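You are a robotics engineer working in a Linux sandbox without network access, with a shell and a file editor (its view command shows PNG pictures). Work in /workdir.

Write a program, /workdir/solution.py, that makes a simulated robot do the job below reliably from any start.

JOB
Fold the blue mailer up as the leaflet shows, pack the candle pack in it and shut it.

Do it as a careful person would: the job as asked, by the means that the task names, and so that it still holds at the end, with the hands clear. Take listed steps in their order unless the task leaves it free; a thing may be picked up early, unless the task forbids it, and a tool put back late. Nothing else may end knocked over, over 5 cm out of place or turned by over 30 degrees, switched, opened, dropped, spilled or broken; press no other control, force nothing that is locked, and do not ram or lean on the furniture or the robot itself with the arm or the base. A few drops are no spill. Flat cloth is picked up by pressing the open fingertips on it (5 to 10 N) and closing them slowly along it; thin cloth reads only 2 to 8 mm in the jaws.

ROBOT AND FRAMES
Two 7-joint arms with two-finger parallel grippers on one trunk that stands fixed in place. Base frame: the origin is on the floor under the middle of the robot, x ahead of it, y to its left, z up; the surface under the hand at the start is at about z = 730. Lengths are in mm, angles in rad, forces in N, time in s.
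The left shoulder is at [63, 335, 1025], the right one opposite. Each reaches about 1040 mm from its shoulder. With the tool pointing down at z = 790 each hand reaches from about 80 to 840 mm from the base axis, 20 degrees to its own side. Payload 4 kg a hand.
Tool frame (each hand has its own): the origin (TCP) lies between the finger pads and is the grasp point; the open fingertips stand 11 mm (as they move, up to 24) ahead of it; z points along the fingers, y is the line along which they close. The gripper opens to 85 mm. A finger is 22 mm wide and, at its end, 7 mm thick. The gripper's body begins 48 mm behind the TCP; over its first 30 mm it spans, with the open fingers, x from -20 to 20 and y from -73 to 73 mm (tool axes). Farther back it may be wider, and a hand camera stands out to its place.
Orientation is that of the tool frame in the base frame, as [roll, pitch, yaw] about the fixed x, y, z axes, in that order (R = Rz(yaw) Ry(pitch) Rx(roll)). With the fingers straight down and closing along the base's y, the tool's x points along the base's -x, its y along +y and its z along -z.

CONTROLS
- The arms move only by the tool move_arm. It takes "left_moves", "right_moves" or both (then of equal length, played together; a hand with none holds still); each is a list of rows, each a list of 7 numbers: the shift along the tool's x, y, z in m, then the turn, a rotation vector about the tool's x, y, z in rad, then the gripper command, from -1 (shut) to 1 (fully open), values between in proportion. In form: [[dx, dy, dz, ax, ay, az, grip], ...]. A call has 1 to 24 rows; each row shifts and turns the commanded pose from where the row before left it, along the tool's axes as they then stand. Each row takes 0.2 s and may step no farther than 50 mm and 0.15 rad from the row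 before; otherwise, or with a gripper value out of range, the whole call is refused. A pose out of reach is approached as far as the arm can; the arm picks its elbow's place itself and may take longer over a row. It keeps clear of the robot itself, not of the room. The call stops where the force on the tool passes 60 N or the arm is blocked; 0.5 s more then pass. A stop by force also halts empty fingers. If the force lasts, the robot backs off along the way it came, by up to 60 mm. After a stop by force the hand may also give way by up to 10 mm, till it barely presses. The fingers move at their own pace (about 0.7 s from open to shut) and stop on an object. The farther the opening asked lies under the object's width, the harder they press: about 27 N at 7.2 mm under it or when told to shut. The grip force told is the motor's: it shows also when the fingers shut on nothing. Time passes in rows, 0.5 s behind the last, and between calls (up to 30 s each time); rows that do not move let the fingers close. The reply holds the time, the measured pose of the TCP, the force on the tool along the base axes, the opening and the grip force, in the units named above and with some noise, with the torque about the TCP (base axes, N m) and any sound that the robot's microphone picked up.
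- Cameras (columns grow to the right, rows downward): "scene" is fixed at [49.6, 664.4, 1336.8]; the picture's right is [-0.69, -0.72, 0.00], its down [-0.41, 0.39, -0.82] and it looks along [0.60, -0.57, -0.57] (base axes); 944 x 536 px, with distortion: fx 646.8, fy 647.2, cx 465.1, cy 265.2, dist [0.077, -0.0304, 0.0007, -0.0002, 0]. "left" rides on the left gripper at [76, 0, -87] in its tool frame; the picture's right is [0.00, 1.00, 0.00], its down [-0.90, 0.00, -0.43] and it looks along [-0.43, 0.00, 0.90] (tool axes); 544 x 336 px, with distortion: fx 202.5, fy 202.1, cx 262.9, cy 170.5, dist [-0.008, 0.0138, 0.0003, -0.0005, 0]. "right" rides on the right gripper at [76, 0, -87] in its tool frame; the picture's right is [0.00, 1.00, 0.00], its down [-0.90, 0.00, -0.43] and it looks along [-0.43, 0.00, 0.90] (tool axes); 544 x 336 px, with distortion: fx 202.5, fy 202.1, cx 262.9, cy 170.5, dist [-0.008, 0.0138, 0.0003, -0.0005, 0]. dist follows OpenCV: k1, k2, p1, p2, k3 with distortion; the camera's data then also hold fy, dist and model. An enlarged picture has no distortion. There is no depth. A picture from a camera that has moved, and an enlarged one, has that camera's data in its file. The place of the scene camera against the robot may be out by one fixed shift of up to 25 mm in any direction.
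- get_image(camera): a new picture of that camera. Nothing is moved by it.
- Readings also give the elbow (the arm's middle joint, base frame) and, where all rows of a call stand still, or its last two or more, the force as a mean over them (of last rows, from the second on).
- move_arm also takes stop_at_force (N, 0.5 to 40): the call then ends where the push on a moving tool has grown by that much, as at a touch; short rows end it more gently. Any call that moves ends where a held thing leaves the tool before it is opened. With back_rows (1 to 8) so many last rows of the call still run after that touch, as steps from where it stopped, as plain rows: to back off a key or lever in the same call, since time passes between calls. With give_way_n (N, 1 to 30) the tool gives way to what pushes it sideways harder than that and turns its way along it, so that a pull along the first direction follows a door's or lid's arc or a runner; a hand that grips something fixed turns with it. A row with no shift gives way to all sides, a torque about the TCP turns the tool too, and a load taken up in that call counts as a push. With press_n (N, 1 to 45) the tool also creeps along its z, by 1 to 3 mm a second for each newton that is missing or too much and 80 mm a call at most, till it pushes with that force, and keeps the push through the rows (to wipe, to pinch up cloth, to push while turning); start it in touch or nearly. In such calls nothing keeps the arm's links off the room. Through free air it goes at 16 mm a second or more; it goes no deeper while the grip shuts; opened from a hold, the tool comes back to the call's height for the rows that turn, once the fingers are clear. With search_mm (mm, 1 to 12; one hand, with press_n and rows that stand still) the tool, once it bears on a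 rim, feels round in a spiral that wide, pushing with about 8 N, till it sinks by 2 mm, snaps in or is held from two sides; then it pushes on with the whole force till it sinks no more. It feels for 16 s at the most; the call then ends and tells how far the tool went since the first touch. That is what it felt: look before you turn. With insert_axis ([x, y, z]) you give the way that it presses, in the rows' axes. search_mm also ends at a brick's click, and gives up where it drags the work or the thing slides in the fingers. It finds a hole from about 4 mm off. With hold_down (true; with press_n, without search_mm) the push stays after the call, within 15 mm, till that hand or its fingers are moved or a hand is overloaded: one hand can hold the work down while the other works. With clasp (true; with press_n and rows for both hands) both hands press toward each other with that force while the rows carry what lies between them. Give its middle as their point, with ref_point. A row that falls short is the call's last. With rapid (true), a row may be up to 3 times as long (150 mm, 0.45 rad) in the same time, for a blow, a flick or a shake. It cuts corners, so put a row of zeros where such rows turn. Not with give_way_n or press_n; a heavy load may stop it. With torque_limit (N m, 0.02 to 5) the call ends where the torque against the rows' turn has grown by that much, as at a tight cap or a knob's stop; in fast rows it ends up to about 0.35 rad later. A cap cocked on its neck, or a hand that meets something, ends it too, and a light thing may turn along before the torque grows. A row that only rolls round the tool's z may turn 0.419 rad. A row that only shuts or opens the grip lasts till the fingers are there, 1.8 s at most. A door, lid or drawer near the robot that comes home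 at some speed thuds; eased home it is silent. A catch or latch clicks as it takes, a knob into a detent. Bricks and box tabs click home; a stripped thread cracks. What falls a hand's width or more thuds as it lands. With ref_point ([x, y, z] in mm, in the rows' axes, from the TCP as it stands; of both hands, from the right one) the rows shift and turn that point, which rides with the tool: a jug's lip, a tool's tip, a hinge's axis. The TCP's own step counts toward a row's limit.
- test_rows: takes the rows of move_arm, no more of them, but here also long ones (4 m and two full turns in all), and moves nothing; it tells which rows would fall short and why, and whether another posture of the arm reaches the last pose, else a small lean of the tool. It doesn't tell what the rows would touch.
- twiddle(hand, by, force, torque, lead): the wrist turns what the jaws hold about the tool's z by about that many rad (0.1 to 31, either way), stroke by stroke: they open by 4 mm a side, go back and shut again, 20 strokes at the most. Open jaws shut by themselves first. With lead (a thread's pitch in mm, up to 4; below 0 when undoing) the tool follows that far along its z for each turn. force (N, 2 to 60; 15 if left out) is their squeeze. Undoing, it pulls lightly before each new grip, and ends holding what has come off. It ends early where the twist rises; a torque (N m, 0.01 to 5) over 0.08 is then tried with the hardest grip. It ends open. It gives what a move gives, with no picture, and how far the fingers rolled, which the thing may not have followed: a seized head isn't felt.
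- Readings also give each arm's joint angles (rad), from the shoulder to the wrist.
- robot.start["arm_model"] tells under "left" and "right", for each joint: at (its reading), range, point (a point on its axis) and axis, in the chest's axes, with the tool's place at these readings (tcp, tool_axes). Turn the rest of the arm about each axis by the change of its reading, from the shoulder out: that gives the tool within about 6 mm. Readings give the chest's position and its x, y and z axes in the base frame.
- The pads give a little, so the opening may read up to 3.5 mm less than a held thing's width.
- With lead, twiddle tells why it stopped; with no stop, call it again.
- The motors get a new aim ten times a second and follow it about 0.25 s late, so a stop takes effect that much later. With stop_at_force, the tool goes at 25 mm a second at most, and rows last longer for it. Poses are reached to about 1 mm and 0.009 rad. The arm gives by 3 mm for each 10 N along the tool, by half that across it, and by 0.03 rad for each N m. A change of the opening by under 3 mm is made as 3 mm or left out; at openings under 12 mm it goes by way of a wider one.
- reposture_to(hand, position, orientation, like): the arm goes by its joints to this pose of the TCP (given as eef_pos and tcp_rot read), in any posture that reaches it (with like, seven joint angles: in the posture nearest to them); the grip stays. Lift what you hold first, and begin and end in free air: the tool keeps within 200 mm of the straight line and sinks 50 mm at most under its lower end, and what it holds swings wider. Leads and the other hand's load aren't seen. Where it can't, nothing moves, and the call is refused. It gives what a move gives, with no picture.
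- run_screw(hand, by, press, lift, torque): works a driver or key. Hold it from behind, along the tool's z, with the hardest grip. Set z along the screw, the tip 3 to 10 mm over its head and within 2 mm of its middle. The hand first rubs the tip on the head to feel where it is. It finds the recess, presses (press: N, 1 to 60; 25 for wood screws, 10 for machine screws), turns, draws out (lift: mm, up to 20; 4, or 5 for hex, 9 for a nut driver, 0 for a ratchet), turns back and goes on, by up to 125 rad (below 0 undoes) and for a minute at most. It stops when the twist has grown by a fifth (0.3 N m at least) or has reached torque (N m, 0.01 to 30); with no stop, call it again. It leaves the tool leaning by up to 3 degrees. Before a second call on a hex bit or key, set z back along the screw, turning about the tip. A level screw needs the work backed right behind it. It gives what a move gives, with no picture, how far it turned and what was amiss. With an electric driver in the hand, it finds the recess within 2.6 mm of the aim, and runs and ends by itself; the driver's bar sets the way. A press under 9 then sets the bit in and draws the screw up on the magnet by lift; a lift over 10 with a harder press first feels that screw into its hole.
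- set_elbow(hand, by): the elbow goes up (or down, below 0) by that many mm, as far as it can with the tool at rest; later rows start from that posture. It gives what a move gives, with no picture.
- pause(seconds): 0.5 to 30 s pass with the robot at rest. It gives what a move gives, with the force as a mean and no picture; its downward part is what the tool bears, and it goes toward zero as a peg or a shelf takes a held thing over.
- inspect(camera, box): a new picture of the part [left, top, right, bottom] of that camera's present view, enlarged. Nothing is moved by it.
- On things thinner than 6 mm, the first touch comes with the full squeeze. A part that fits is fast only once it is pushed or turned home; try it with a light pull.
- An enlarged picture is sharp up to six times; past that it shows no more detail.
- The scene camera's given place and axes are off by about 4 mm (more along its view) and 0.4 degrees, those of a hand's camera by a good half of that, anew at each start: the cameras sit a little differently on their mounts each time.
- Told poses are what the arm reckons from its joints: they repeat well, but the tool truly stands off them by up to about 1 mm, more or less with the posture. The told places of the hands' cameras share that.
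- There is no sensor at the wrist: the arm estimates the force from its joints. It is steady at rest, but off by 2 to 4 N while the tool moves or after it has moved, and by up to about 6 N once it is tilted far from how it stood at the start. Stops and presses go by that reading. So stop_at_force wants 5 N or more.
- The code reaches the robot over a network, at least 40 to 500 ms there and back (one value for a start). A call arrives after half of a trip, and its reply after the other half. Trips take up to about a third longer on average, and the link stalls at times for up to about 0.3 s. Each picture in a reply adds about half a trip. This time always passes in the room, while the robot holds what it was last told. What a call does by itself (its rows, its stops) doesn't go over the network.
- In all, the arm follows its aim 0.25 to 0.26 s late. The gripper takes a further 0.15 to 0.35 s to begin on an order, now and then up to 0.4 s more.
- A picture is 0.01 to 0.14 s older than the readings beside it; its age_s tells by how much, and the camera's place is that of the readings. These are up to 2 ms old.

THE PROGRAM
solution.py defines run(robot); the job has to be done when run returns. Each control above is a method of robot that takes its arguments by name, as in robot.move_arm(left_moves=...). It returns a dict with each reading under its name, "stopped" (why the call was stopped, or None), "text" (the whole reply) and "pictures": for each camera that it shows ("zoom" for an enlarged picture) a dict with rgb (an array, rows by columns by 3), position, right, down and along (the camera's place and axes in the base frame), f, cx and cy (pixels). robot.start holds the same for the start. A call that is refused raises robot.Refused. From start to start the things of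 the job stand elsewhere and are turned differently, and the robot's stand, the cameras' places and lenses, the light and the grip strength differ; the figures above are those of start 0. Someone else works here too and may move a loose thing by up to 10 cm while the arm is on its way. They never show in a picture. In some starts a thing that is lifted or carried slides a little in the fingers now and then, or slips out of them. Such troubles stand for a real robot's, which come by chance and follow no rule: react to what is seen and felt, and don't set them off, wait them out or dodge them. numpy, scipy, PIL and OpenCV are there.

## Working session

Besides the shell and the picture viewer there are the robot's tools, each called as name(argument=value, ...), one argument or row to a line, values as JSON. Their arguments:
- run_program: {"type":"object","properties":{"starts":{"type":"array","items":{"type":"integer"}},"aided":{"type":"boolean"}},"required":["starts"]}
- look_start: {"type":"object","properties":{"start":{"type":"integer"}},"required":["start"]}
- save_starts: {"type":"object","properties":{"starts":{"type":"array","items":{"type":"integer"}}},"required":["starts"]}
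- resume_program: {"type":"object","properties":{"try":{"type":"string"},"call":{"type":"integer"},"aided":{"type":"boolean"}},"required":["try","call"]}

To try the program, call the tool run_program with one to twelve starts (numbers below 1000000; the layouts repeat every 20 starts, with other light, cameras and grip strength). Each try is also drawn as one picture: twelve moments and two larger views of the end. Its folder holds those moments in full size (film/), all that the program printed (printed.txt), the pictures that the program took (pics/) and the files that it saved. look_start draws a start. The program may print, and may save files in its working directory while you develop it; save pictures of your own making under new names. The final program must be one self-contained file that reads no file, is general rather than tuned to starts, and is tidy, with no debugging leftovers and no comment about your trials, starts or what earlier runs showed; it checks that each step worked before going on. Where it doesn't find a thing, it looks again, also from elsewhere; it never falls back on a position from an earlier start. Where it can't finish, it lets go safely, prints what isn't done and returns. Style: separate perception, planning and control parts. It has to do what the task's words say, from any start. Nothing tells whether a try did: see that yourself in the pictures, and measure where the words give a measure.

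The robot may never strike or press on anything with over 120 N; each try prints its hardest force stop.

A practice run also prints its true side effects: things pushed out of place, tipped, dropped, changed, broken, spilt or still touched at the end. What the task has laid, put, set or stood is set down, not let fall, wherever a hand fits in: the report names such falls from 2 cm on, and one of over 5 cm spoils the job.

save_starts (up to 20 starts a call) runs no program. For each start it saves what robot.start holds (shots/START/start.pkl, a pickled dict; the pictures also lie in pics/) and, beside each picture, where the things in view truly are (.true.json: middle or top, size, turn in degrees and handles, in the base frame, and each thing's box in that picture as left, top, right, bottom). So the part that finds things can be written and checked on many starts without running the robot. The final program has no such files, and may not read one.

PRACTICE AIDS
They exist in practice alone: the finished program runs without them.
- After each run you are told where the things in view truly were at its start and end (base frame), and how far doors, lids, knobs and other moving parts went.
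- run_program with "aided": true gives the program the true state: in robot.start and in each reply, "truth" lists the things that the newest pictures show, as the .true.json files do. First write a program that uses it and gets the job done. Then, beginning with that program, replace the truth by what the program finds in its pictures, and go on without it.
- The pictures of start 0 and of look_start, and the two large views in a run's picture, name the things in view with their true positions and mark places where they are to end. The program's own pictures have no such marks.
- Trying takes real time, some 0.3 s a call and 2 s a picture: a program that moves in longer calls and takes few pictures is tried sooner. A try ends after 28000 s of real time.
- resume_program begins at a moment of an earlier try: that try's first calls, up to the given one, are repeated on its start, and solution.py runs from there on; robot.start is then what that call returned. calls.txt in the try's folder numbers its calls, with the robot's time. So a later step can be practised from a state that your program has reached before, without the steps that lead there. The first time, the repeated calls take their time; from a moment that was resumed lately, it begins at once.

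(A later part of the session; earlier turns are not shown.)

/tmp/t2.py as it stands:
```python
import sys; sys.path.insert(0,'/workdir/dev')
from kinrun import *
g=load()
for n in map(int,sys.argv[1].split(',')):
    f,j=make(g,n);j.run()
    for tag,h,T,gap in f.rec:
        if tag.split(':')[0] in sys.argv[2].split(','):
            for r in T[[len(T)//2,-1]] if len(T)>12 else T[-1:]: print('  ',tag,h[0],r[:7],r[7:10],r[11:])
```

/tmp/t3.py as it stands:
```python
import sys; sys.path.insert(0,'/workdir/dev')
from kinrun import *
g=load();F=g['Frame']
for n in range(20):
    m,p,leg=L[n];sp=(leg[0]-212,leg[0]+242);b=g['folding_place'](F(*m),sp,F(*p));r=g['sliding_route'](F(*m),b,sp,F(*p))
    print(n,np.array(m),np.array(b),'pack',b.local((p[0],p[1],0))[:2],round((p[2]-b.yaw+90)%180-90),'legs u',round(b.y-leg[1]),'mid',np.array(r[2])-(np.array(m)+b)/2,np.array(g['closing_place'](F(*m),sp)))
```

```bash
cd /workdir && cut -c1-260 runs/047_start1001/log.txt | head -170
```

```text
[1] find_mailer:960 repo t=6 L(210,-30,240) F(-1,-1,1) w85.0 q[-58,71,-112,108,48,79,33,1167] 
[2] find_mailer:960 set_ t=7 L(210,-30,240) F(-0,-1,0) w85.0 q[-56,76,-117,108,52,84,28,1134] 
[3] find_mailer:960 repo t=14 R(209,-30,240) F(1,1,1) w85.0 q[-45,67,-109,110,51,70,21,1195] 
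   look find_mailer:962 [352.9  75.7 -82.4] moved None q0.95 1.9s err[ 1.1 -1.3 -0.1] 
[6] survey:1046  t=19 L(144,18,170) F(0,-1,-0) q[-36,77,-119,119,59,96,69,1123] R(134,-18,171) F(1,0,2) q[-13,68,-105,109,62,84,59,1191] 
[9] survey:1046  t=23 L(134,98,170) F(1,-2,1) q[-47,62,-93,105,45,71,-29,1228] R(145,61,170) F(0,-1,1) q[-23,54,-81,101,40,58,-40,1279] 
[12] survey:1046  t=25 L(213,38,239) F(-0,-1,0) q[-65,78,-125,114,47,88,28,1120] R(205,-18,240) F(0,-0,2) q[-46,63,-114,118,50,66,11,1220] 
   mounts [-0.9 -0.3  4.4 -0.  -0.  -0.1  0.8 -2.2 -2.2  0.1  0.1 -0.1]
   span [196.9 648.9]
[15] find_pack:976  t=28 R(357,23,191) F(1,0,2) q[-60,78,-112,110,54,81,33,1118] 
[16] find_pack:976 set_ t=30 R(356,23,190) F(-0,-1,2) q[-63,72,-105,110,48,73,39,1164] 
   pack find_pack:977 [ 544.3 -181.7  121.9] clear err[ 0.3  0.3 -0.1]
[18] slide_blank:1056  t=31 L(212,-2,190) F(1,-1,2) q[-68,82,-123,125,50,83,23,1092] 
[19] slide_blank:1056 set_ t=32 L(212,-2,190) F(-1,-0,1) q[-71,77,-118,125,48,78,28,1123] 
[20] slide_blank:1056  t=34 R(204,-57,190) F(1,0,2) q[-50,57,-105,129,49,50,12,1258] 
[21] slide_blank:1056 set_ t=35 R(205,-57,190) F(-0,0,2) q[-45,69,-114,129,58,63,0,1183] 
   look slide_blank:1057 [354.   77.6 -82.3] moved [-1.7  1.4  0.1] q0.94 0.3s err[-0.7  0.1  0.1] 
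[24] stand_ear_up:1082 repo t=42 L(112,80,152) F(1,-2,0) q[-32,56,-92,111,57,77,-85,1264] 
[25] stand_ear_up:1082 set_ t=44 L(113,80,152) F(0,-2,0) q[-26,76,-111,111,69,101,-98,1133] 
[26] stand_ear_up:1083  t=47 L(112,80,63) F(1,-0,2) w84.7 q[-26,84,-100,117,81,94,-100,1072] R(31,26,50) F(1,-0,0) q[55,46,-25,114,84,55,-107,1317] 
   look stand_ear_up:1084 [353.7  76.9 -82.3] moved [ 0.6 -0.4 -0. ] q0.88 0.2s err[-0.1 -0.3  0. ] 
[29] stand_ear_up:1085  t=48 R(30,26,8) F(5,-8,27) q[57,52,-23,114,90,54,-115,1284] 
   look stand_ear_up:1086 [353.8  77.  -82.3] moved [-0.   0.1 -0. ] q0.88 0.3s err[ 0.  -0.3 -0.1] 
[32] stand_ear_up:1087  t=51 L(102,80,1) F(7,-2,4) w85.0 q[-24,91,-94,118,89,91,-102,1026] 
[33] stand_ear_up:1088  t=54 L(107,80,4) F(2,-1,3) w84.7 q[-25,91,-94,119,89,91,-101,1027] -> lbe=13
[34] stand_ear_up:1089  t=57 L(54,79,39) F(2,-0,-1) w84.7 q[-17,87,-97,113,85,92,-104,1056] -> bm=(0,1,1|0,0) lbe=86
[35] stand_ear_up:1090  t=58 L(52,80,23) F(1,-0,0) w85.0 q[-16,91,-96,97,75,96,-90,1021] -> lbe=88
[36] stand_ear_up:1091  t=60 L(92,80,22) F(-1,-2,1) w3.0 q[-21,90,-97,100,74,98,-89,1028] -> lbe=90
[37] slide_blank:1065  t=62 L(85,72,30) F(3,16,0) w4.8 q[-2,71,-76,109,75,91,-118,1170] -> bm=(0,1,3|0,1) bw=19 lbe=108 rfe=1 row=1
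[38] slide_blank:1066  t=67 R(204,-57,189) F(0,-1,2) q[-51,53,-102,129,45,47,17,1282] -> bm=(3,2,3|3,1) bw=18 fw=1 lbe=110 row=0
[39] slide_blank:1068  t=69 L(120,163,32) F(-1,-1,1) w3.3 q[-54,83,-80,133,117,47,-76,1085] -> bm=(-46,66,3|-18,2) bw=23 fw=2 lbe=68
[40] slide_blank:1072  t=71 L(101,73,27) F(1,-0,1) w21.8 q[-44,78,-82,107,71,57,-50,1116] -> bm=(-17,-40,1|-10,0) bw=9 fw=1 lbe=62 lid=5 tf=1
[41] slide_blank:1073  t=72 L(147,66,128) F(-0,-1,0) w21.8 q[-52,71,-93,104,58,67,-42,1167] 
[42] slide_blank:1074 repo t=77 L(210,-30,189) F(-1,-0,0) w21.8 q[-65,83,-117,109,54,89,37,1083] 
[43] slide_blank:1074 set_ t=78 L(210,-30,190) F(-1,-1,-0) w21.8 q[-68,76,-109,109,49,81,44,1135] 
[44] slide_blank:1074  t=80 R(211,-30,190) F(0,-0,1) q[-39,57,-93,114,48,51,21,1262] 
[45] slide_blank:1074 set_ t=82 R(210,-30,190) F(1,1,1) q[-36,70,-106,114,61,66,8,1174] 
   look slide_blank:1075 [400.1 133.9 -99.5] moved [-18.2 -39.9  -9.5] q0.84 5.3s back=12 lbe=62 err[-0.7 -0.1  0. ] 
PRINT Could not slide the blank into reach: it is not in its place
[48] let_go:945  t=88 L(202,-65,241) F(-1,-0,0) w38.5 q[-74,72,-116,109,42,85,45,1163] 
[49] let_go:946 set_ t=89 L(201,-64,241) F(-1,-0,1) w38.5 q[-72,76,-120,109,45,90,39,1131] 
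[50] let_go:945  t=91 R(213,5,240) F(1,-0,0) w15.9 q[-35,63,-112,115,56,67,2,1218] 
[51] let_go:946 set_ t=92 R(213,5,240) F(1,-0,2) w15.9 q[-31,70,-118,115,61,75,-4,1173] 
[52] find_mailer:960  t=93 L(202,-64,241) F(-1,-1,1) w38.5 q[-72,76,-120,109,45,90,39,1131] 
[53] find_mailer:960  t=94 R(213,5,240) F(1,-1,1) w15.9 q[-31,70,-118,115,61,75,-4,1173] 
   look find_mailer:962 [400.  134.  -99.5] moved [-0.1 -0.1 -0. ] q0.87 2.8s back=12 lbe=62 err[-0.7 -0.2  0. ] 
[56] find_pack:976  t=99 R(387,211,190) F(1,-0,2) w15.9 q[-46,86,-117,87,66,95,40,1061] 
[57] find_pack:976 set_ t=101 R(387,211,191) F(0,-0,0) w15.9 q[-51,70,-94,87,46,77,53,1176] 
   pack find_pack:977 [ 543.7 -182.3  121.9] clear err[-0.3 -0.3 -0.1]
[59] slide_blank:1056  t=102 L(202,-64,191) F(-0,-1,2) w38.5 q[-72,81,-117,114,50,87,39,1095] 
[60] slide_blank:1056 set_ t=103 L(203,-65,191) F(-1,0,2) w38.5 q[-74,76,-112,114,47,82,44,1129] 
[61] slide_blank:1056  t=106 R(212,6,190) F(1,-1,1) w15.9 q[-38,52,-94,120,47,46,15,1286] 
[62] slide_blank:1056 set_ t=107 R(212,6,191) F(2,1,1) w15.9 q[-34,68,-107,120,63,63,-1,1186] 
   look slide_blank:1057 [400.  133.6 -99.5] moved [0.3 0.  0. ] q0.84 0.3s err[-0.4 -0.1  0. ] 
[65] take_ear:1096 repo t=112 L(161,86,140) F(-0,-2,1) w38.5 q[-46,78,-97,87,53,86,-27,1120] 
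[66] take_ear:1097  t=113 L(132,81,82) F(-0,-0,1) w28.5 q[-45,82,-93,93,58,79,-31,1089] 
   look take_ear:1098 [400.2 134.  -99.4] moved [-0.4  0.1  0.1] q0.87 0.3s err[-0.7 -0.   0.1] 
[69] take_ear:1099  t=114 L(102,77,24) F(1,-2,-0) w28.5 q[-43,86,-88,98,64,72,-35,1057] 
[70] take_ear:1100  t=116 L(102,76,25) F(-1,-2,1) w3.3 q[-43,86,-88,98,64,72,-35,1058] -> bm=(-1,-1,1|-1,0) lid=4
[71] slide_blank:1064  t=119 R(29,26,7) F(4,-2,20) w3.0 q[41,60,-41,110,105,63,-101,1241] -> bm=(-1,-1,1|-2,0)
[72] slide_blank:1065  t=122 L(85,69,30) F(-3,-1,1) w4.1 q[-6,63,-67,112,84,80,-98,1219] -> bm=(-2,-2,1|-1,0) bw=22 lbe=110 lid=3
[73] slide_blank:1066  t=123 R(65,4,51) F(-1,0,1) q[34,50,-47,119,101,56,-94,1297] stopped in row 3 (right hand): the held thing left the tool; the commanded pose is now the measured one -> bm=(1,1,2|1,0)
[74] slide_blank:1066  t=126 L(84,68,30) F(-0,-1,3) w3.3 q[-5,63,-66,112,83,80,-98,1219] R(212,4,190) F(1,0,2) q[-35,64,-104,120,60,58,3,1213] -> bm=(2,1,1|1,0)
[75] slide_blank:1068  t=129 L(99,84,32) F(-1,0,2) w3.3 q[-53,77,-75,132,119,40,-81,1128] -> bm=(2,17,2|0,1) bw=26 lbe=67
[76] slide_blank:1072  t=131 L(101,73,27) F(1,-2,-1) w21.8 q[-43,72,-75,107,65,49,-46,1159] -> bm=(-14,-35,2|-9,0) bw=10 lbe=64 lid=4 tf=2
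[77] slide_blank:1073  t=132 L(147,66,128) F(0,-0,-0) w21.8 q[-52,66,-87,104,52,61,-37,1204] 
[78] slide_blank:1074 repo t=137 L(210,-30,190) F(0,-1,-0) w21.8 q[-67,78,-112,109,51,84,41,1114] 
[79] slide_blank:1074  t=137 R(210,-31,190) F(1,1,2) q[-37,67,-103,114,59,62,11,1193] 
   look slide_blank:1075 [405.1 130.7 -99.3] moved [-15.  -34.9  -9.3] q0.84 5.9s back=13 lbe=64 err[-0.3 -0.5  0.1] 
PRINT Could not slide the blank into reach: it is not in its place
[82] let_go:945  t=145 L(203,-64,240) F(0,-1,-0) w38.1 q[-72,74,-118,109,44,88,41,1145] 
[83] let_go:945  t=146 R(212,3,240) F(1,1,-0) w15.5 q[-36,61,-109,114,53,64,6,1233] 
[84] let_go:946 set_ t=148 R(211,3,239) F(1,-0,1) w15.5 q[-31,70,-118,115,61,75,-2,1172] 
[85] find_mailer:960  t=148 L(202,-63,240) F(0,-1,-1) w38.1 q[-72,74,-118,109,44,88,41,1145] 
[86] find_mailer:960  t=149 R(211,3,239) F(1,-0,1) w15.5 q[-32,70,-118,115,61,75,-2,1172] 
   look find_mailer:962 [405.2 130.8 -99.3] moved [-0.2  0.1 -0. ] q0.86 3.6s back=13 lbe=64 err[-0.5 -0.3  0.1] 
[89] find_pack:976  t=155 R(386,202,189) F(-0,-1,1) w15.5 q[-46,86,-116,87,65,94,41,1061] 
[90] find_pack:976 set_ t=156 R(385,202,189) F(0,-0,1) w15.5 q[-51,70,-94,87,46,77,54,1174] 
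   pack find_pack:977 [ 543.4 -182.3  121.8] clear err[-0.6 -0.3 -0.2]
[92] slide_blank:1056  t=158 L(203,-64,190) F(-1,-2,1) w38.1 q[-72,79,-114,114,49,85,41,1109] 
[93] slide_blank:1056  t=160 R(212,4,191) F(1,0,1) w15.5 q[-38,53,-94,119,47,46,17,1284] 
[94] slide_blank:1056 set_ t=162 R(212,4,190) F(1,-1,1) w15.5 q[-34,69,-107,120,63,63,1,1183] 
   look slide_blank:1057 [405.2 130.6 -99.3] moved [ 0.2  0.1 -0. ] q0.85 0.3s err[-0.3 -0.3  0.1] 
[97] take_ear:1096 repo t=166 L(156,82,143) F(-0,-2,1) w38.1 q[-46,76,-97,90,54,84,-30,1129] 
[98] take_ear:1097  t=168 L(129,79,84) F(-1,-1,1) w28.1 q[-44,81,-92,95,59,78,-34,1101] 
   look take_ear:1098 [405.2 130.7 -99.2] moved [-0.1 -0.1  0.1] q0.86 0.3s err[-0.5 -0.3  0.2] 
[101] take_ear:1099  t=169 L(102,75,25) F(-1,-0,1) w28.1 q[-42,85,-88,99,65,71,-37,1068] 
[102] take_ear:1100  t=171 L(102,76,26) F(-2,-1,3) w3.3 q[-42,85,-88,98,65,71,-37,1067] -> bm=(-1,0,1|-1,0)
[103] slide_blank:1064  t=174 R(29,25,8) F(6,-3,25) q[41,59,-40,111,106,62,-102,1244] -> bm=(-2,-1,1|-1,0)
[104] slide_blank:1065  t=177 L(85,69,30) F(0,1,-0) w3.7 q[-5,63,-66,111,84,80,-98,1219] -> bw=24 lbe=111
[105] slide_blank:1066  t=180 R(213,4,189) F(1,-0,2) q[-36,64,-103,120,58,57,5,1217] -> bm=(-1,1,1|0,0) lid=3 tf=1
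[106] slide_blank:1068  t=182 L(102,80,32) F(0,-0,1) w3.3 q[-53,77,-75,132,120,40,-81,1125] -> bm=(1,15,2|1,0) bw=29 lbe=67
[107] slide_blank:1072  t=185 L(102,73,27) F(0,-2,1) w21.8 q[-43,72,-75,107,65,50,-46,1157] -> bm=(-13,-28,2|-7,0) bw=11 lbe=64 lfe=1 lid=5 tf=2
[108] slide_blank:1073  t=186 L(147,66,128) F(-1,-2,0) w21.8 q[-52,66,-87,104,52,61,-37,1204] 
[109] slide_blank:1074 repo t=191 L(210,-30,190) F(-1,-1,1) w21.8 q[-67,79,-113,109,52,85,41,1111] -> rfe=0
[110] slide_blank:1074  t=192 R(211,-30,190) F(2,-1,1) q[-37,67,-102,114,58,61,12,1198] 
   look slide_blank:1075 [411.5 129.8 -97.5] moved [-14.1 -28.5  -7.5] q0.81 3.2s back=14 lbe=64 err[-0.8 -0.2  0. ] 
[113] take_ear:1096 repo t=198 L(145,130,136) F(0,-2,2) w21.8 q[-19,68,-56,49,25,102,-2,1187] 
[114] take_ear:1096 set_ t=200 L(145,130,135) F(1,-2,1) w21.8 q[-19,68,-57,49,26,102,-3,1185] 
[115] take_ear:1097  t=202 L(124,102,80) F(0,-2,2) w28.1 q[-22,69,-56,63,26,90,-5,1179] 
   look take_ear:1098 [412.  129.4 -97.4] moved [0.3 0.6 0.1] q0.85 0.3s err[-0.5  0.3  0.1] 
[118] take_ear:1099  t=204 L(102,75,25) F(-0,-1,1) w28.1 q[-23,72,-56,72,29,81,-8,1160] 
[119] take_ear:1100  t=206 L(102,75,25) F(-1,-2,2) w3.3 q[-23,72,-56,72,29,80,-8,1162] -> bm=(-1,-1,1|-2,0) lbe=65 lid=4
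[120] raise_back:1105  t=208 L(105,56,31) F(-1,-0,3) w3.3 q[-47,61,-60,117,50,26,-4,1236] -> bm=(-5,-7,2|-4,0) bw=51 lbe=57 lid=3 tf=1
[121] raise_back:1106 set_ t=209 L(105,55,30) F(-1,-1,3) w3.3 q[-50,69,-70,117,64,35,-16,1184] -> bm=(-5,-8,1|-4,0)
[122] raise_back:1107  t=214 L(113,44,22) F(1,-2,1) w3.3 q[-70,109,-91,115,74,54,100,897] -> bm=(-4,-11,2|-5,1) bw=134 lbe=-13 liw=1 lwt=1
[123] raise_back:1108  t=215 L(112,41,23) F(-2,2,5) w5.5 q[-72,108,-90,123,86,52,107,902] -> bm=(-3,-12,3|-5,1) bw=143 lbe=-23
[124] raise_back:1111 paus t=246 -> bm=(-4,-15,6|-6,2) bw=146 lbe=-28 lfe=2 low=2
[125] raise_back:1112  t=249 L(114,52,25) F(0,-1,3) w3.0 q[-65,100,-86,107,58,54,61,960] -> bm=(3,4,18|2,7) bw=93 lbe=7 lfe=1 liw=2 lwt=4
[126] raise_back:1113  t=250 L(114,52,25) F(-2,-1,1) w30.0 q[-65,100,-86,107,58,54,61,956] -> bm=(3,4,2|2,0) bw=88 lbe=6 liw=1 low=1 lwt=1
[127] raise_back:1114  t=252 L(211,-31,190) F(-1,-1,0) q[-70,71,-102,105,43,80,59,1169] -> rbe=-12
   look raise_back:1115 [416.  126.4 -95. ] moved [2.5 4.3 2.4] q0.88 3.7s back=89 lbe=3 rbe=-14 err[-0.3  0.   0. ] 
[130] raise_front:1120  t=257 L(207,-49,189) F(0,-2,0) q[-75,69,-103,112,42,74,52,1184] 
[131] raise_front:1120 set_ t=258 L(207,-49,189) F(-0,-1,1) q[-72,76,-110,112,48,81,44,1132] 
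[132] raise_front:1121 repo t=263 R(211,-11,190) F(0,-1,0) q[-36,66,-104,118,59,61,96,1201] 
[133] raise_front:1121 set_ t=264 R(211,-11,190) F(1,1,2) q[-35,68,-106,118,61,63,94,1187] 
   look raise_front:1122 [416.4 126.5 -94.9] moved [-0.2  0.5  0.1] q0.92 0.3s err[-0.5  0.3  0.1] 
[136] raise_front:1125  t=266 L(49,-80,71) F(1,-1,-0) w85.0 q[-19,51,-75,130,69,56,-6,1293] R(76,10,95) F(-0,0,-0) q[-15,73,-85,119,97,45,63,1155] 
   look raise_front:1126 [416.1 127.2 -94.9] moved [-0.6 -0.4  0. ] q0.80 0.2s err[-1.  -0.1  0.1] 
[139] raise_front:1127  t=268 R(15,19,18) F(2,0,6) q[-5,82,-77,112,112,45,56,1090] -> bm=(-12,-20,19|17,18) bw=48 fw=0 lid=86 rbe=-2 rlw=25 row=4
[140] raise_front:1128  t=269 R(16,17,5) F(4,0,32) q[-6,84,-76,114,117,44,54,1074] -> bm=(-11,-23,1|17,0) bw=21 lid=102 row=1 tf=-1
[141] raise_front:1129  t=270 R(16,17,5) F(3,1,40) q[-6,85,-77,114,118,45,54,1068] -> bw=20
[142] raise_front:1129  t=270 R(16,17,5) F(1,3,41) q[-6,85,-77,114,118,45,54,1066] -> rlw=26
   look raise_front:1130 [392.7 140.7 -78. ] moved [-11.5 -24.4  16.9] q0.43 0.6s err[-1.  -0.6 -0.2] back88/20 lid-0/102 rbe-13/-2 rw0/26
PRINT Could not raise the front wall: the mailer has moved
[145] let_go:945  t=273 L(53,-46,130) F(-0,-0,0) w84.7 q[-25,46,-85,127,58,62,2,1322] -> bm=(1,0,1|0,0) lid=101
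[146] let_go:946 set_ t=275 L(53,-47,130) F(0,-1,-0) w84.7 q[-19,74,-109,127,69,96,-17,1145] 
[147] let_go:945  t=277 L(53,-46,239) F(2,-1,-0) w85.0 q[-39,84,-136,124,59,92,-2,1075] -> bw=21
[148] let_go:946 set_ t=278 L(53,-47,239) F(1,-2,1) w84.7 q[-46,76,-127,124,56,81,6,1130] 
[149] let_go:945  t=281 L(212,14,239) F(0,-1,-0) w84.7 q[-66,86,-130,112,51,99,34,1061] 
[150] let_go:946 set_ t=282 L(212,14,239) F(-1,-3,0) w84.7 q[-72,78,-121,112,46,89,43,1119] 
[151] let_go:945  t=285 R(72,15,52) F(0,-0,0) w15.9 q[-12,79,-80,120,112,45,54,1108] -> bw=39 lid=60 rbe=-4 rlw=11
[152] let_go:946 set_ t=286 R(73,15,52) F(1,0,2) w15.9 q[-10,70,-71,120,114,33,47,1175] 
[153] let_go:945  t=288 R(72,15,240) F(-0,-1,2) w15.9 q[-11,58,-94,96,56,60,89,1254] 
[154] let_go:946 set_ t=290 R(72,15,240) F(1,-1,2) w15.9 q[-8,69,-106,96,68,72,81,1184] 
[155] let_go:945  t=291 R(199,-73,240) F(-2,-1,1) w15.9 q[-30,70,-118,116,62,74,80,1175] 
[156] find_mailer:960  t=293 L(213,14,238) F(1,-1,1) w84.7 q[-73,77,-120,112,45,88,40,1125] 
[157] find_mailer:960 repo t=297 R(200,-72,240) F(-0,-0,2) w15.9 q[-38,53,-104,116,46,55,12,1281] 
[158] find_mailer:960 set_ t=299 R(199,-72,240) F(1,-1,1) w15.9 q[-30,69,-117,116,61,73,-5,1181] 
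   look find_mailer:962 [393.  140.4 -77.8] moved [0.4 0.2 0.2] q0.66 3.5s front=0 err[-0.6  0.1  0. ] rw-0/11
[161] raise_front:1120  t=303 L(212,14,188) F(0,0,-0) w84.7 q[-74,81,-115,116,51,85,41,1093] 
[162] raise_front:1120 set_ t=304 L(212,15,188) F(-0,-1,-1) w84.7 q[-76,77,-110,116,48,80,45,1126] 
[163] raise_front:1121 repo t=310 R(199,-73,190) F(1,1,1) w15.9 q[-34,64,-104,121,60,58,91,1215] 
[164] raise_front:1121 set_ t=311 R(199,-73,190) F(-0,-0,2) w15.9 q[-32,69,-108,121,64,63,87,1185] 
   look raise_front:1122 [393.2 140.1 -77.8] moved [0.3 0.2 0. ] q0.64 1.0s err[-0.3  0.2  0. ] rw0/11
[167] raise_front:1125  t=314 L(49,-80,70) F(1,-1,1) w85.0 q[-9,41,-64,134,64,44,-25,1347] R(73,10,96) F(1,-1,1) q[-14,83,-93,108,81,54,99,1082] 
   look raise_front:1126 [393.5 140.  -77.8] moved [0.2 0.3 0. ] q0.58 0.9s err[-0.2  0.5 -0. ] back73/39 lid-0/60 rw0/11
[170] raise_front:1127  t=317 R(14,18,16) F(0,-1,2) q[-5,90,-85,103,93,48,93,1034] 
[171] raise_front:1128  t=318 R(15,16,5) F(1,-2,30) q[-6,91,-83,105,96,46,93,1025] -> bw=40
[172] raise_front:1129  t=319 R(15,16,5) F(2,0,39) q[-7,92,-84,105,97,46,92,1020] 
[173] raise_front:1129  t=319 R(15,16,5) F(-1,5,41) q[-7,92,-84,105,98,45,92,1020] 
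   look raise_front:1130 [392.4 141.7 -78.1] moved [-1.8 -0.8 -0.2] q0.47 0.8s err[-2.  -0.3 -0.3] back72/40 lid-0/60 rw0/11
[176] raise_front:1131  t=322 L(48,-68,1) F(2,-10,10) w85.0 q[-3,51,-51,135,82,39,-36,1296] 
[177] raise_front:1132  t=326 L(48,-73,2) F(1,-0,3) w85.0 q[-1,49,-50,136,84,38,-40,1302] -> bm=(2,1,1|0,0) fw=10
[178] raise_front:1133  t=329 L(48,-21,41) F(-2,-6,0) w85.0 q[-22,46,-57,135,81,29,-20,1323] -> bm=(2,1,1|-1,0) fw=81
[179] raise_front:1134  t=330 L(53,-27,42) F(1,-6,1) w30.7 q[-41,50,-61,138,83,18,-8,1299] -> fw=110
[180] raise_front:1135  t=332 L(52,-9,25) F(1,-8,19) w34.0 q[-40,54,-58,135,82,19,-4,1278] -> fw=148 lfe=-30 low=0 rfe=-30 row=0
[181] raise_front:1136 paus t=348 -> fw=154 lfe=-57 rfe=-57
[182] raise_front:1137  t=350 L(52,-51,46) F(-1,1,-1) w30.3 q[-38,47,-59,143,95,15,-23,1318] -> fw=92 lfe=-31 rfe=-31
[183] raise_front:1138  t=351 L(59,-57,37) F(0,-1,0) w30.3 q[-46,57,-66,145,104,24,-26,1257] 
[184] raise_front:1139  t=352 L(58,-56,37) F(0,1,0) w3.3 q[-48,65,-75,145,99,34,-23,1208] -> bm=(2,0,1|-1,0) fw=89
[185] raise_front:1142  t=355 R(210,-31,191) F(1,1,2) q[-30,74,-107,108,60,72,110,1146] -> bm=(1,0,2|0,0) bw=41 fw=90
[186] find_pack:976 repo t=359 R(446,59,190) F(1,-0,2) q[-50,77,-104,87,55,84,47,1127] 
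[187] find_pack:976 set_ t=360 R(446,60,190) F(1,-1,2) q[-51,71,-95,87,47,78,53,1170] 
   pack find_pack:977 [ 543.3 -182.6  121.9] clear err[-0.7 -0.6 -0.1]
[189] carry:1027  t=363 L(43,51,38) F(-1,0,-0) w3.0 q[-47,72,-78,119,66,45,29,1157] -> bm=(28,94,2|-12,0) bw=42 lid=59
[190] carry:1029  t=365 R(210,-30,190) F(1,-1,1) q[-33,60,-91,105,50,56,24,1239] -> bm=(1,0,2|0,0)
[191] carry:1029 set_ t=366 R(210,-30,190) F(0,-0,2) q[-32,69,-100,105,60,65,15,1180] 
   look FAILED carry:1030
PRINT Could not turn in the right ears: the mailer is not in sight
```

```bash
cd /workdir && cat dev/model.py; cat dev/scan.py; cat dev/t2.py dev/t3.py; python3 dev/t2.py 2>&1 | tail -40
```

```text
import numpy as np, cv2
from scipy.spatial.transform import Rotation as Ro
np.set_printoptions(precision=1,suppress=True,linewidth=160)
def rot(ax,deg): return Ro.from_rotvec(np.radians(deg)*np.array(ax,float)/np.linalg.norm(ax)).as_matrix()
def V(*a): return np.array(a,float)
X,Y,Z=np.eye(3)
D0=np.diag([-1.,1,-1])
def cs(a): return np.cos(np.radians(a)),np.sin(np.radians(a))
def ahead(w): return 11+np.sqrt(57.5**2-(w/2-5.7)**2)-44
def tool(az,lean=0,lean_az=0):
    c,s=cs(lean_az); return V(az,lean*c,lean*s)
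def mat(o): return Ro.from_rotvec(np.radians(V(-o[2],o[1],0))).as_matrix()@rot(Z,o[0]-180)@D0
def sym(p): return p+[(-x,y) for x,y in p[::-1]]
def symy(p): return p+[(x,-y) for x,y in p[::-1]]
P={'base':(None,(0,0),(1,0),sym([(95.6,-56.5),(95.6,56.5)])),
 'fw':('base',(0,-56.5),(0,-1),sym([(93,-111),(93,-56.5)])),
 'bw':('base',(0,56.5),(0,1),sym([(93,56.5),(93,111.6)])),
 'lid':('bw',(0,111.6),(0,1),sym([(88,111.6),(88,221.2)])),
 'tf':('lid',(0,221.2),(0,1),sym([(82.5,221.2),(82.5,255),(66,271)]))}
for n,k in (('l',-1),('r',1)):
    m=lambda p,j=1:[(k*x,j*y) for x,y in p]
    ear=[(92.4,59.5),(145.5,59.5),(145.5,95),(121,108),(92.4,110)]
    P[n+'fe']=('fw',(k*92.4,0),(k,0),m(ear,-1));P[n+'be']=('bw',(k*92.4,0),(k,0),m(ear))
    P[n+'ow']=('base',(k*95.6,0),(k,0),m(symy([(95.6,57),(151,57)])))
    P[n+'wt']=(n+'ow',(k*151,0),(k,0),m(symy([(151,53.5),(157.6,53.5)])))
    P[n+'iw']=(n+'wt',(k*157.6,0),(k,0),m(symy([(157.6,53),(211.5,51)])))
    P[n+'lw']=('lid',(k*84.6,0),(k,0),m([(84.6,116),(88,116),(108,126),(125,143),(135,163),(135,201),(88,217),(84.6,217)]))
def frames(A):
    F={'base':(np.eye(3),np.zeros(3))}
    for n,(par,h,d,o) in P.items():
        if par:
            R0,t0=F[par];R=rot(np.cross(V(*d,0),Z),A.get(n,0));h=V(*h,1.5);F[n]=(R0@R,R0@(h-R@h)+t0)
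    return F
def box(x,y,z,s=6):
    g=[np.linspace(a,b,max(2,int((b-a)/s)+1)) for a,b in (x,y,z)];p=np.stack(np.meshgrid(*g,indexing='ij'),-1)
    m=np.ones(p.shape[:3],bool);m[1:-1,1:-1,1:-1]=0;return p[m]
from functools import lru_cache
@lru_cache(None)
def gripper(w):
    """points in the tool frame, origin between the fingertips"""
    al=np.arctan2(37.76,43.04)-np.arcsin((w/2-4.7)/57.26);c,s=np.cos(al),np.sin(al);R=np.array([[c,-s],[s,c]])
    P1=V(12.7,61.4)+R@V(37.76,43.04);P2=V(30.6,54.9)+R@V(37.6,43.3);P3=V(30.6,54.9)+R@V(31.5,-3.76);tip=P1[1]+45
    out=[box((-11,11),(w/2,w/2+7),(tip-37,tip),3),box((-8,8),(w/2+7,w/2+11),(tip-37,tip-7),5)]
    for a,b,hx in ((V(12.7,61.4),P1,19.5),(P1,P2,13.5),(P2,P3,13.5),(P3,V(30.6,54.9),10)):
        for t in np.linspace(0,1,13):
            q=a+(b-a)*t;out.append(np.array([(x,q[0]+5.5*np.cos(u),q[1]+5.5*np.sin(u)) for x in np.linspace(-hx,hx,4) for u in np.arange(0,6.2,1.57)]))
    g=np.vstack(out);g=np.vstack([g,g*V(1,-1,1)])
    cyl=np.array([(r*np.cos(u),r*np.sin(u),z) for z,r in [(z,39) for z in range(-20,56,10)]+[(z,45) for z in range(-150,-20,20)] for u in np.arange(0,6.28,.3)])
    g=np.vstack([g,cyl,box((-25,25),(-40,40),(55,75),10),box((68,102),(-14,14),(14,52),9),box((-58,-35),(-15,15),(8,48),9),box((40,76),(-45,45),(-32,0),10)])
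    return g-V(0,0,tip)
def pdist(q,poly):
    a=np.array(poly,float);b=np.roll(a,-1,0);e=b-a;d=q[:,None,:2]-a
    t=np.clip((d*e).sum(-1)/(e*e).sum(-1),0,1);D=np.linalg.norm(d-t[...,None]*e,axis=-1).min(1)
    cr=e[:,0]*d[...,1]-e[:,1]*d[...,0];ins=(cr>=0).all(1)|(cr<=0).all(1)
    return np.where(ins,-D,D)
def pts(tip,o,w=0,skip=0):
    g=gripper(w);g=g[g[:,2]<=-skip+1e-6];return np.array(tip,float)+g@mat(o).T
def clear(tip,o,w,A,skip=0,ignore=()):
    """clearance per panel; negative = how deep the gripper reaches through the panel (from its nearest edge)"""
    g=pts(tip,o,w,skip);out={'table':g[:,2].min()}
    for n,(R,t) in frames(A).items():
        if n in ignore: continue
        q=(g-t)@R;h=np.abs(q[:,2]-1.5)-1.5;near=h<max(40,h.min()+1)
        d=pdist(q[near],P[n][3]);h=h[near];out[n]=np.where(d>0,np.hypot(d,np.maximum(h,0)),np.where(h<1.2,np.minimum(h,d),h)).min()
    return out
def show(c,lim=12): return ' '.join(f'{k}:{v:.0f}' for k,v in sorted(c.items(),key=lambda t:t[1]) if v<lim)
def hands(a,b):
    from scipy.spatial import cKDTree
    return cKDTree(pts(*a)).query(pts(*b)*V(-1,1,1))[0].min()
def contact(tip,o,w,A,n,side=-1):
    """least gap of the gripper over panel n (side -1 = outer face) and where (flat coords)"""
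    R,t=frames(A)[n];q=(pts(tip,o,w)-t)@R;ins=pdist(q,P[n][3])<0.5
    if not ins.any(): return 99,V(0,0)
    h=np.where(ins,side*(q[:,2]-1.5)-1.5,999);i=h.argmin();return h[i],q[i,:2]
import sys; sys.path.insert(0,'/workdir/dev')
from kinrun import *
import collections, multiprocessing as mp, io, contextlib
def one(n):
    g={};exec(compile(open('/tmp/all.py').read(),'/tmp/all.py','exec'),g)
    f,j=make(g,n)
    with contextlib.redirect_stdout(io.StringIO()): j.run()
    return n,faults(f),f.t,f.post
if __name__=='__main__':
    load(); N=list(map(int,sys.argv[1:])) or range(20)
    with mp.Pool(2) as p: R=p.map(one,N)
    A=collections.defaultdict(list)
    for n,F,t,_ in R:
        for k,v in F.items(): A[k].append(f'{n}:{v:.0f}')
    for k,v in sorted(A.items(),key=lambda t:int(t[0][0].split(':')[1])): print(*k,' '.join(v))
    print('t',R[0][2]);Q=np.vstack([r[3] for r in R]);print('postures',len(Q)/len(R),np.median(Q,0),Q.min(0),Q.max(0))
import sys,glob,re; sys.path.insert(0,'/workdir/dev')
from ctl import *
for d in sorted(glob.glob('/workdir/runs/04[3-9]_*')):
    run=d.split('/')[-1]
    try: C=calls(run)
    except Exception as e: continue
    f=[r['left_gripper_force'] for _,_,r in C if 'left_opening' in r and 2<r['left_opening']<4]
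    g=[r['right_gripper_force'] for _,_,r in C if 'right_opening' in r and 2<r['right_opening']<4]
    L=open(d+'/log.txt').read()
    m=re.search(r'slide_blank:\d+ .*w[23]\.\d.*\n.*slide_blank.*w[23]\.\d.*bw=(\d+)',L)
    print(run,np.median(f).round(1) if f else None,np.median(g).round(1) if g else None,m and m.group(1), re.findall(r'span (.*)',L))
import sys; sys.path.insert(0,'/workdir/dev')
import cv2, numpy as np, glob
run=sys.argv[1]
fs=sorted(glob.glob(f'/workdir/runs/{run}/pics/*.png'))[int(sys.argv[2]):int(sys.argv[3])]
print([f.split('/')[-1] for f in fs])
ims=[cv2.imread(f) for f in fs]; ims=[cv2.resize(i,(544,336)) for i in ims]
while len(ims)%3: ims.append(ims[0]*0)
cv2.imwrite('/tmp/a.jpg',np.vstack([np.hstack(ims[i:i+3]) for i in range(0,len(ims),3)]))
043_start202 35.1 35.1 44 []
043_start203 27.2 27.2 45 []
043_start207 24.3 24.3 44 []
043_start212 20.4 20.4 44 []
043_start218 29.2 29.2 44 []
043_start219 19.4 19.4 39 []
044_start204 25.3 25.3 44 ['[298. 762.]']
044_start205 34.2 34.1 44 ['[246.6 706.6]']
044_start206 39.1 39.2 44 ['[249.3 705.3]']
044_start209 31.2 31.2 44 ['[298.4 758.4]']
044_start221 21.4 21.4 42 ['[196.4 648.4]']
044_start227 26.4 26.3 43 ['[349.6 797.6]']
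045_start210 28.2 28.3 44 ['[296. 752.]']
045_start211 34.2 34.1 43 ['[298.9 750.9]']
045_start213 36.1 36.1 44 ['[246.8 702.8]']
045_start215 34.2 34.3 44 ['[348.9 792.9]']
045_start216 15.5 15.5 27 ['[247.1 699.1]']
045_start217 18.5 18.4 40 ['[314.3 706.3]']
045_start222 36.2 36.1 44 ['[249.6 709.6]']
045_start223 24.3 24.3 42 ['[248.1 704.1]']
045_start228 32.3 32.1 44 ['[245.3 697.3]']
045_start232 19.4 19.4 43 ['[297. 753.]']
045_start234 34.1 34.2 44 ['[193.3 653.3]']
045_start239 24.4 24.3 44 ['[298.4 754.4]']
046_start1001 15.1 None None ['[196.9 648.9]']
046_start10018 27.3 27.2 None ['[197.9 649.9]']
046_start11019 15.1 None None ['[298.6 750.6]']
046_start12000 16.5 16.6 None ['[301.5 753.5]']
046_start2002 20.4 20.4 None ['[247.6 707.6]']
046_start3003 25.4 25.3 None ['[246.2 706.2]']
046_start4004 39.1 39.0 None ['[298.5 762.5]']
046_start5005 39.1 39.1 None ['[248.9 704.9]']
046_start6006 23.3 23.2 None ['[248. 704.]']
046_start7007 31.2 31.1 None ['[350.6 798.6]']
046_start8008 37.1 37.2 None ['[247.1 699.1]']
046_start9009 23.4 23.3 None ['[296.2 760.2]']
047_start1001 15.4 4.1 26 ['[196.9 648.9]']
047_start11019 15.0 None None ['[298.8 750.8]']
047_start216 15.5 15.6 None ['[247.2 699.2]']
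047_start4004 38.9 39.1 None ['[298.5 762.5]']
```

```bash
cd /workdir && cut -c1-240 runs/047_start11019/log.txt | sed -n 18,48p; ls runs/047_start1001/pics | sed -n 1,200p | tr '\n' ' '
```

```text
[24] stand_ear_up:1082 set_ t=44 L(112,80,152) F(-0,0,-0) q[-33,77,-118,121,67,107,-12,1124] 
[25] stand_ear_up:1083  t=46 L(113,80,62) F(-1,-1,-0) w84.7 q[-35,83,-101,129,80,94,-13,1086] R(30,26,51) F(0,-1,1) q[8,84,-83,79,91,46,28,1072] 
   look stand_ear_up:1084 [505.5 204.1   8.1] moved [-0.5  0.1  0. ] q0.92 0.2s err[ 0.2 -0.1  0. ] 
[28] stand_ear_up:1085  t=48 R(32,26,8) F(-3,-5,16) q[8,88,-80,80,95,42,26,1046] -> bm=(1,1,1|-0,0)
   look stand_ear_up:1086 [506.6 205.2   8.1] moved [1.3 1.  0. ] q0.92 0.2s err[ 0.3 -0.2 -0. ] 
[31] stand_ear_up:1087  t=50 L(101,79,2) F(4,-1,4) w85.0 q[-35,90,-93,128,90,93,-11,1031] 
[32] stand_ear_up:1088  t=53 L(108,79,3) F(1,-1,1) w84.7 q[-35,89,-93,129,90,93,-13,1035] -> bm=(2,1,1|-0,0) lbe=11
[33] stand_ear_up:1089  t=56 L(54,80,39) F(2,-1,0) w85.0 q[-36,86,-97,119,86,94,-1,1058] -> lbe=83
[34] stand_ear_up:1090  t=57 L(54,80,22) F(4,-4,1) w85.0 q[-48,96,-101,120,87,88,11,988] 
[35] stand_ear_up:1091  t=59 L(91,81,22) F(-3,1,0) w3.3 q[-49,94,-102,127,85,87,4,1001] -> bm=(1,1,1|-0,0) lbe=89
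[36] slide_blank:1065  t=61 L(83,63,41) F(2,39,16) w4.4 q[-34,81,-91,104,66,91,4,1094] -> bm=(4,-10,8|2,4) bw=12 lbe=102 rbe=3 rfe=4 row=5
[37] slide_blank:1066  t=64 R(-59,-203,191) F(1,-3,-2) q[-21,69,-98,98,62,64,12,1181] -> bm=(6,0,3|5,1) bw=11 fw=2 lbe=109 lfe=1 rbe=1 row=0
[38] slide_blank:1068  t=69 L(-15,92,31) F(0,0,0) w3.3 q[-67,100,-96,124,97,63,143,959] -> bm=(-100,38,3|-118,2) bw=12 lbe=69 lid=-1
[39] slide_blank:1072  t=71 L(101,72,27) F(0,1,0) w22.0 q[-52,91,-95,101,74,76,145,1026] -> bm=(-22,-35,2|-15,0) bw=0 fw=1 lbe=60 lid=0 tf=1
[40] slide_blank:1073  t=73 L(146,66,127) F(-1,1,-2) w22.0 q[-56,83,-103,95,64,85,150,1086] 
[41] slide_blank:1074 repo t=78 L(207,-48,190) F(0,2,0) w22.0 q[-75,80,-111,101,50,92,55,1103] 
[42] slide_blank:1074 set_ t=79 L(207,-48,190) F(0,2,-0) w22.0 q[-75,78,-109,101,48,90,57,1117] 
[43] slide_blank:1074  t=80 R(212,-12,191) F(1,2,1) q[-23,65,-99,110,64,59,1,1205] 
[44] slide_blank:1074 set_ t=81 R(211,-12,191) F(1,1,-0) q[-21,70,-104,110,68,65,-2,1172] 
   look slide_blank:1075 [ 407.6  227.9 -110.1] moved [-22.4 -34.5 -15.1] q0.93 5.8s back=0 lbe=60 err[-0.3  0.2 -0.1] 
PRINT Could not slide the blank into reach: it is not in its place
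[47] let_go:945  t=88 L(187,-100,240) F(-1,0,-2) w38.1 q[-81,74,-114,99,43,95,59,1145] -> rfe=1
[48] let_go:945  t=90 R(208,44,241) F(2,0,1) w16.1 q[-18,64,-108,108,63,67,-6,1215] 
[49] let_go:946 set_ t=91 R(208,44,240) F(1,0,2) w16.1 q[-16,68,-112,108,67,73,-9,1186] 
[50] find_mailer:960  t=92 L(187,-100,240) F(-1,1,-1) w38.1 q[-80,74,-114,98,43,96,59,1145] 
[51] find_mailer:960  t=93 R(208,44,241) F(1,0,2) w16.1 q[-16,68,-112,108,67,73,-9,1186] 
   look find_mailer:962 [ 407.7  227.8 -110.1] moved [ 0.1  0.1 -0. ] q0.93 3.4s back=0 lbe=61 err[-0.2  0.4 -0.1] 
[54] find_pack:976  t=98 R(260,279,190) F(-2,0,2) w16.1 q[-26,82,-111,82,69,85,30,1088] 
[55] find_pack:976 set_ t=100 R(260,279,191) F(-3,2,0) w16.1 q[-29,71,-94,82,53,72,38,1170] 
   pack find_pack:977 [580.2 -12.4   9.3] clear err[-0.8 -0.4 -0.7]
[57] slide_blank:1056  t=101 L(186,-100,190) F(0,1,-0) w38.1 q[-81,79,-111,103,47,92,59,1110] 
000_left.json 000_left.png 000_right.json 000_right.png 000_scene.json 000_scene.png 006_left.json 006_left.png 007_right.json 007_right.png 009_left.json 009_left.png 010_right.json 010_right.png 013_left.json 013_left.png 014_right.json 014_right.png 016_left.json 016_left.png 017_right.json 017_right.png 021_right.json 021_right.png 027_left.json 027_left.png 028_right.json 028_right.png 033_left.json 033_left.png 034_right.json 034_right.png 037_left.json 037_left.png 038_right.json 038_right.png 058_left.json 058_left.png 059_right.json 059_right.png 068_left.json 068_left.png 069_right.json 069_right.png 073_right.json 073_right.png 079_left.json 079_left.png 080_right.json 080_right.png 084_left.json 084_left.png 085_right.json 085_right.png 100_left.json 100_left.png 101_right.json 101_right.png 108_left.json 108_left.png 109_right.json 109_right.png 113_right.json 113_right.png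 117_left.json 117_left.png 118_right.json 118_right.png 122_left.json 122_left.png 123_right.json 123_right.png 136_left.json 136_left.png 137_right.json 137_right.png 142_left.json 142_left.png 143_right.json 143_right.png 156_left.json 156_left.png 157_right.json 157_right.png 163_left.json 163_left.png 164_right.json 164_right.png 166_left.json 166_left.png 167_right.json 167_right.png 172_left.json 172_left.png 173_right.json 173_right.png 190_left.json 190_left.png 191_right.json 191_right.png 197_left.json 197_left.png 198_right.json 198_right.png 200_left.json 200_left.png 201_right.json 201_right.png 206_left.json 206_left.png 207_right.json 207_right.png 222_right.json 222_right.png 226_left.json 226_left.png 228_right.json 228_right.png 239_left.json 239_left.png 240_right.json 240_right.png 244_left.json 244_left.png 245_right.json 245_right.png 247_left.json 247_left.png 248_right.json 248_right.png 253_right.json 253_right.png 256_left.json 256_left.png 257_right.json 257_right.png 267_left.json 267_left.png 268_right.json 268_right.png 271_left.json 271_left.png 272_right.json 272_right.png 274_left.json 274_left.png 275_right.json 275_right.png 280_right.json 280_right.png 284_left.json 284_left.png 285_right.json 285_right.png 293_left.json 293_left.png 294_right.json 294_right.png 304_left.json 304_left.png 305_right.json 305_right.png 308_left.json 308_left.png 309_right.json 309_right.png 311_left.json 311_left.png 312_right.json 312_right.png 317_right.json 317_right.png 321_left.json 321_left.png 322_right.json 322_right.png 330_left.json 330_left.png 331_right.json 331_right.png 
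```

```bash
cd /workdir && cat dev/kinrun.py; cat dev/ed.py; cat dev/smoke.py | head -60; python3 - <<'E'
import cv2,numpy as np
ims=[cv2.imread(f'/workdir/runs/047_start1001/pics/{n}.png') for n in ('172_left','173_right','190_left','191_right')]
ims=[cv2.resize(i,None,fx=1.3,fy=1.3) for i in ims]
cv2.imwrite('/tmp/a.jpg',np.vstack([np.hstack(ims[:2]),np.hstack(ims[2:])]))
E
```

```text
"""runs the job on the kinematic fake for the 20 layouts"""
import sys,types,glob,inspect; sys.path.insert(0,'/workdir/dev')
from fake import *
import fake
np.set_printoptions(precision=0,suppress=True,linewidth=170)
L=pickle.load(open('/workdir/dev/layouts.pkl','rb'))
def load():
    g={};src=''.join(open(f).read() for f in sorted(glob.glob('/workdir/src/*.py')));open('/tmp/all.py','w').write(src);exec(compile(src,'/tmp/all.py','exec'),g);return g
def set_elbow(s,hand,by):
    q=s.q[hand];x,R,J,P=fkj(hand,q);goal=P[3][2]+by/1000
    for i in range(150):
        _,_,J,P=fkj(hand,q);n=np.linalg.svd(J)[2][-1];d=(fkj(hand,q+1e-3*n)[3][3][2]-P[3][2])*1e3;e=goal-P[3][2]
        if abs(e)<.002 or abs(d)<.02: break
        q=step(hand,q+n*np.clip(e/d,-.08,.08),x,R,np.ones(7),it=2)
    s.q[hand]=q;s.t+=2;s.post=getattr(s,'post',[])+[np.r_[np.degrees(q[:6]),np.degrees(q[6])-s.az,by]];return s.read()
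Fake.set_elbow=set_elbow
_rp=Fake.reposture_to
def reposture_to(s,**k):
    s.az=np.degrees(k['like'][6])+60;return _rp(s,**k)
Fake.reposture_to=reposture_to
_mv=Fake.move_arm
def move_arm(s,**k):
    fr=([f for f in inspect.stack(0) if f.filename=="/tmp/all.py" and f.function not in('move','go','do','both','roll','pinch','bear','run','posture','stand_by','overview')] or inspect.stack(0))[0]
    s.tag=f'{fr.function}:{fr.lineno}';r=_mv(s,**k);r['text']='click';return r
Fake.move_arm=move_arm
def make(g,n):
    F=g['Frame'];m,p,leg=L[n]
    class Eyes:
        def __init__(s,r): s.inside=False
        def views(s,hands=(0,1)): return list(hands)
        def calibrate(s,*a): pass
        def table_span(s,*a): return leg[0]-212,leg[0]+242
        def pack(s,view,span,z=0): return F(*p) if z==0 else j.box
        def mailer(s,views,box,folds,*a): return box or F(*m),folds
    g['Eyes']=Eyes;f=Fake(n);f.leg=leg;j=g['Job'](f);j.require=lambda *a:None;j.arms.bear=lambda *a:None
    return f,j
def faults(f):
    out={}
    for tag,h,T,gap in f.rec:
        sg=1 if h=='left' else -1;m=np.abs(T).max(0)
        for k,v in (('q6-',5-T[:,5].min()),('q6+',m[5]-110),('q5',m[4]-140),('q7',m[6]-165),('q4+',m[3]-140),('q4-',22-T[:,3].min()),('q2',m[1]-112),('elz',870-T[:,9].min()),('elhi',T[:,9].max()-(1290 if h=='left' else 1500)),('leg',35-T[:,14].min()),('leaf',25-T[:,15].min()),('elzR',(980-T[:,9].min())*(h=='right')),('ely',40-(sg*T[:,8]).min()),('miss',m[10]-1),('gap',100-gap)):
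            if v>0: out[tag,h[0],k]=max(out.get((tag,h[0],k),0),v)
    return out
if __name__=='__main__':
    import collections
    g=load();A=collections.defaultdict(list)
    for n in map(int,sys.argv[1:]) if sys.argv[1:] else range(20):
        f,j=make(g,n);j.run();print(n,'t=%.0f'%f.t,'calls',len(f.rec),end=' ')
        for k,v in faults(f).items(): A[k].append(f'{n}:{v:.0f}')
    for k,v in sorted(A.items(),key=lambda t:int(t[0][0].split(':')[1])): print(*k,' '.join(v))
class Ed:
    def __init__(s,p): s.p='/workdir/'+p; s.s=open(s.p).read()
    def rep(s,a,b):
        assert s.s.count(a)==1,(s.s.count(a),a)
        s.s=s.s.replace(a,b); return s
    def between(s,a,b,new):
        i=s.s.index(a);j=s.s.index(b,i);s.s=s.s[:i]+new+s.s[j:];return s
    def save(s): open(s.p,'w').write(s.s)
"""runs solution.py (a dev build) on the kinematic fake, to catch slips of the pen"""
import sys,os,runpy; sys.path.insert(0,'/workdir/dev')
from kinrun import *
os.chdir('/tmp'); n=4
real=[r for name,kw,r in calls('041_start4')+calls('042_start200') if name=='get_image']
f=Fake(n);f.leg=L[n][2];st=pickle.load(open('/workdir/shots/4/start.pkl','rb'))
truth=[t for r in real for t in r['truth']]
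Fake.get_image=lambda s,camera:dict({k:v for k,v in real[-1].items()},truth=truth,pictures={camera:st['pictures'][camera]})
g=runpy.run_path('/workdir/solution.py');G=g['run'].__globals__
E=G['Eyes'];_m=E.mailer;_p=E.pack;B=E.__mro__[-2];m,p,leg=L[n]
def mailer(s,views,box,folds,doubtful=()): return box or G['Frame'](*m),folds
B.mailer=mailer;B.calibrate=lambda *a:None;B.table_span=lambda *a:(leg[0]-212,leg[0]+242)
B.pack=lambda s,v,span,z=0:(G['Frame'](*p) if z==0 else s.job.box)
_i=G['Job'].__init__
def init(s,r): _i(s,r);s.eyes.job=s
G['Job'].__init__=init
G['Job'].require=staticmethod(lambda *a:None);G['Arms'].bear=lambda *a:None
g['run'](f);os.path.exists('/tmp/log.txt') and print(open('/tmp/log.txt').read()[-400:])
```

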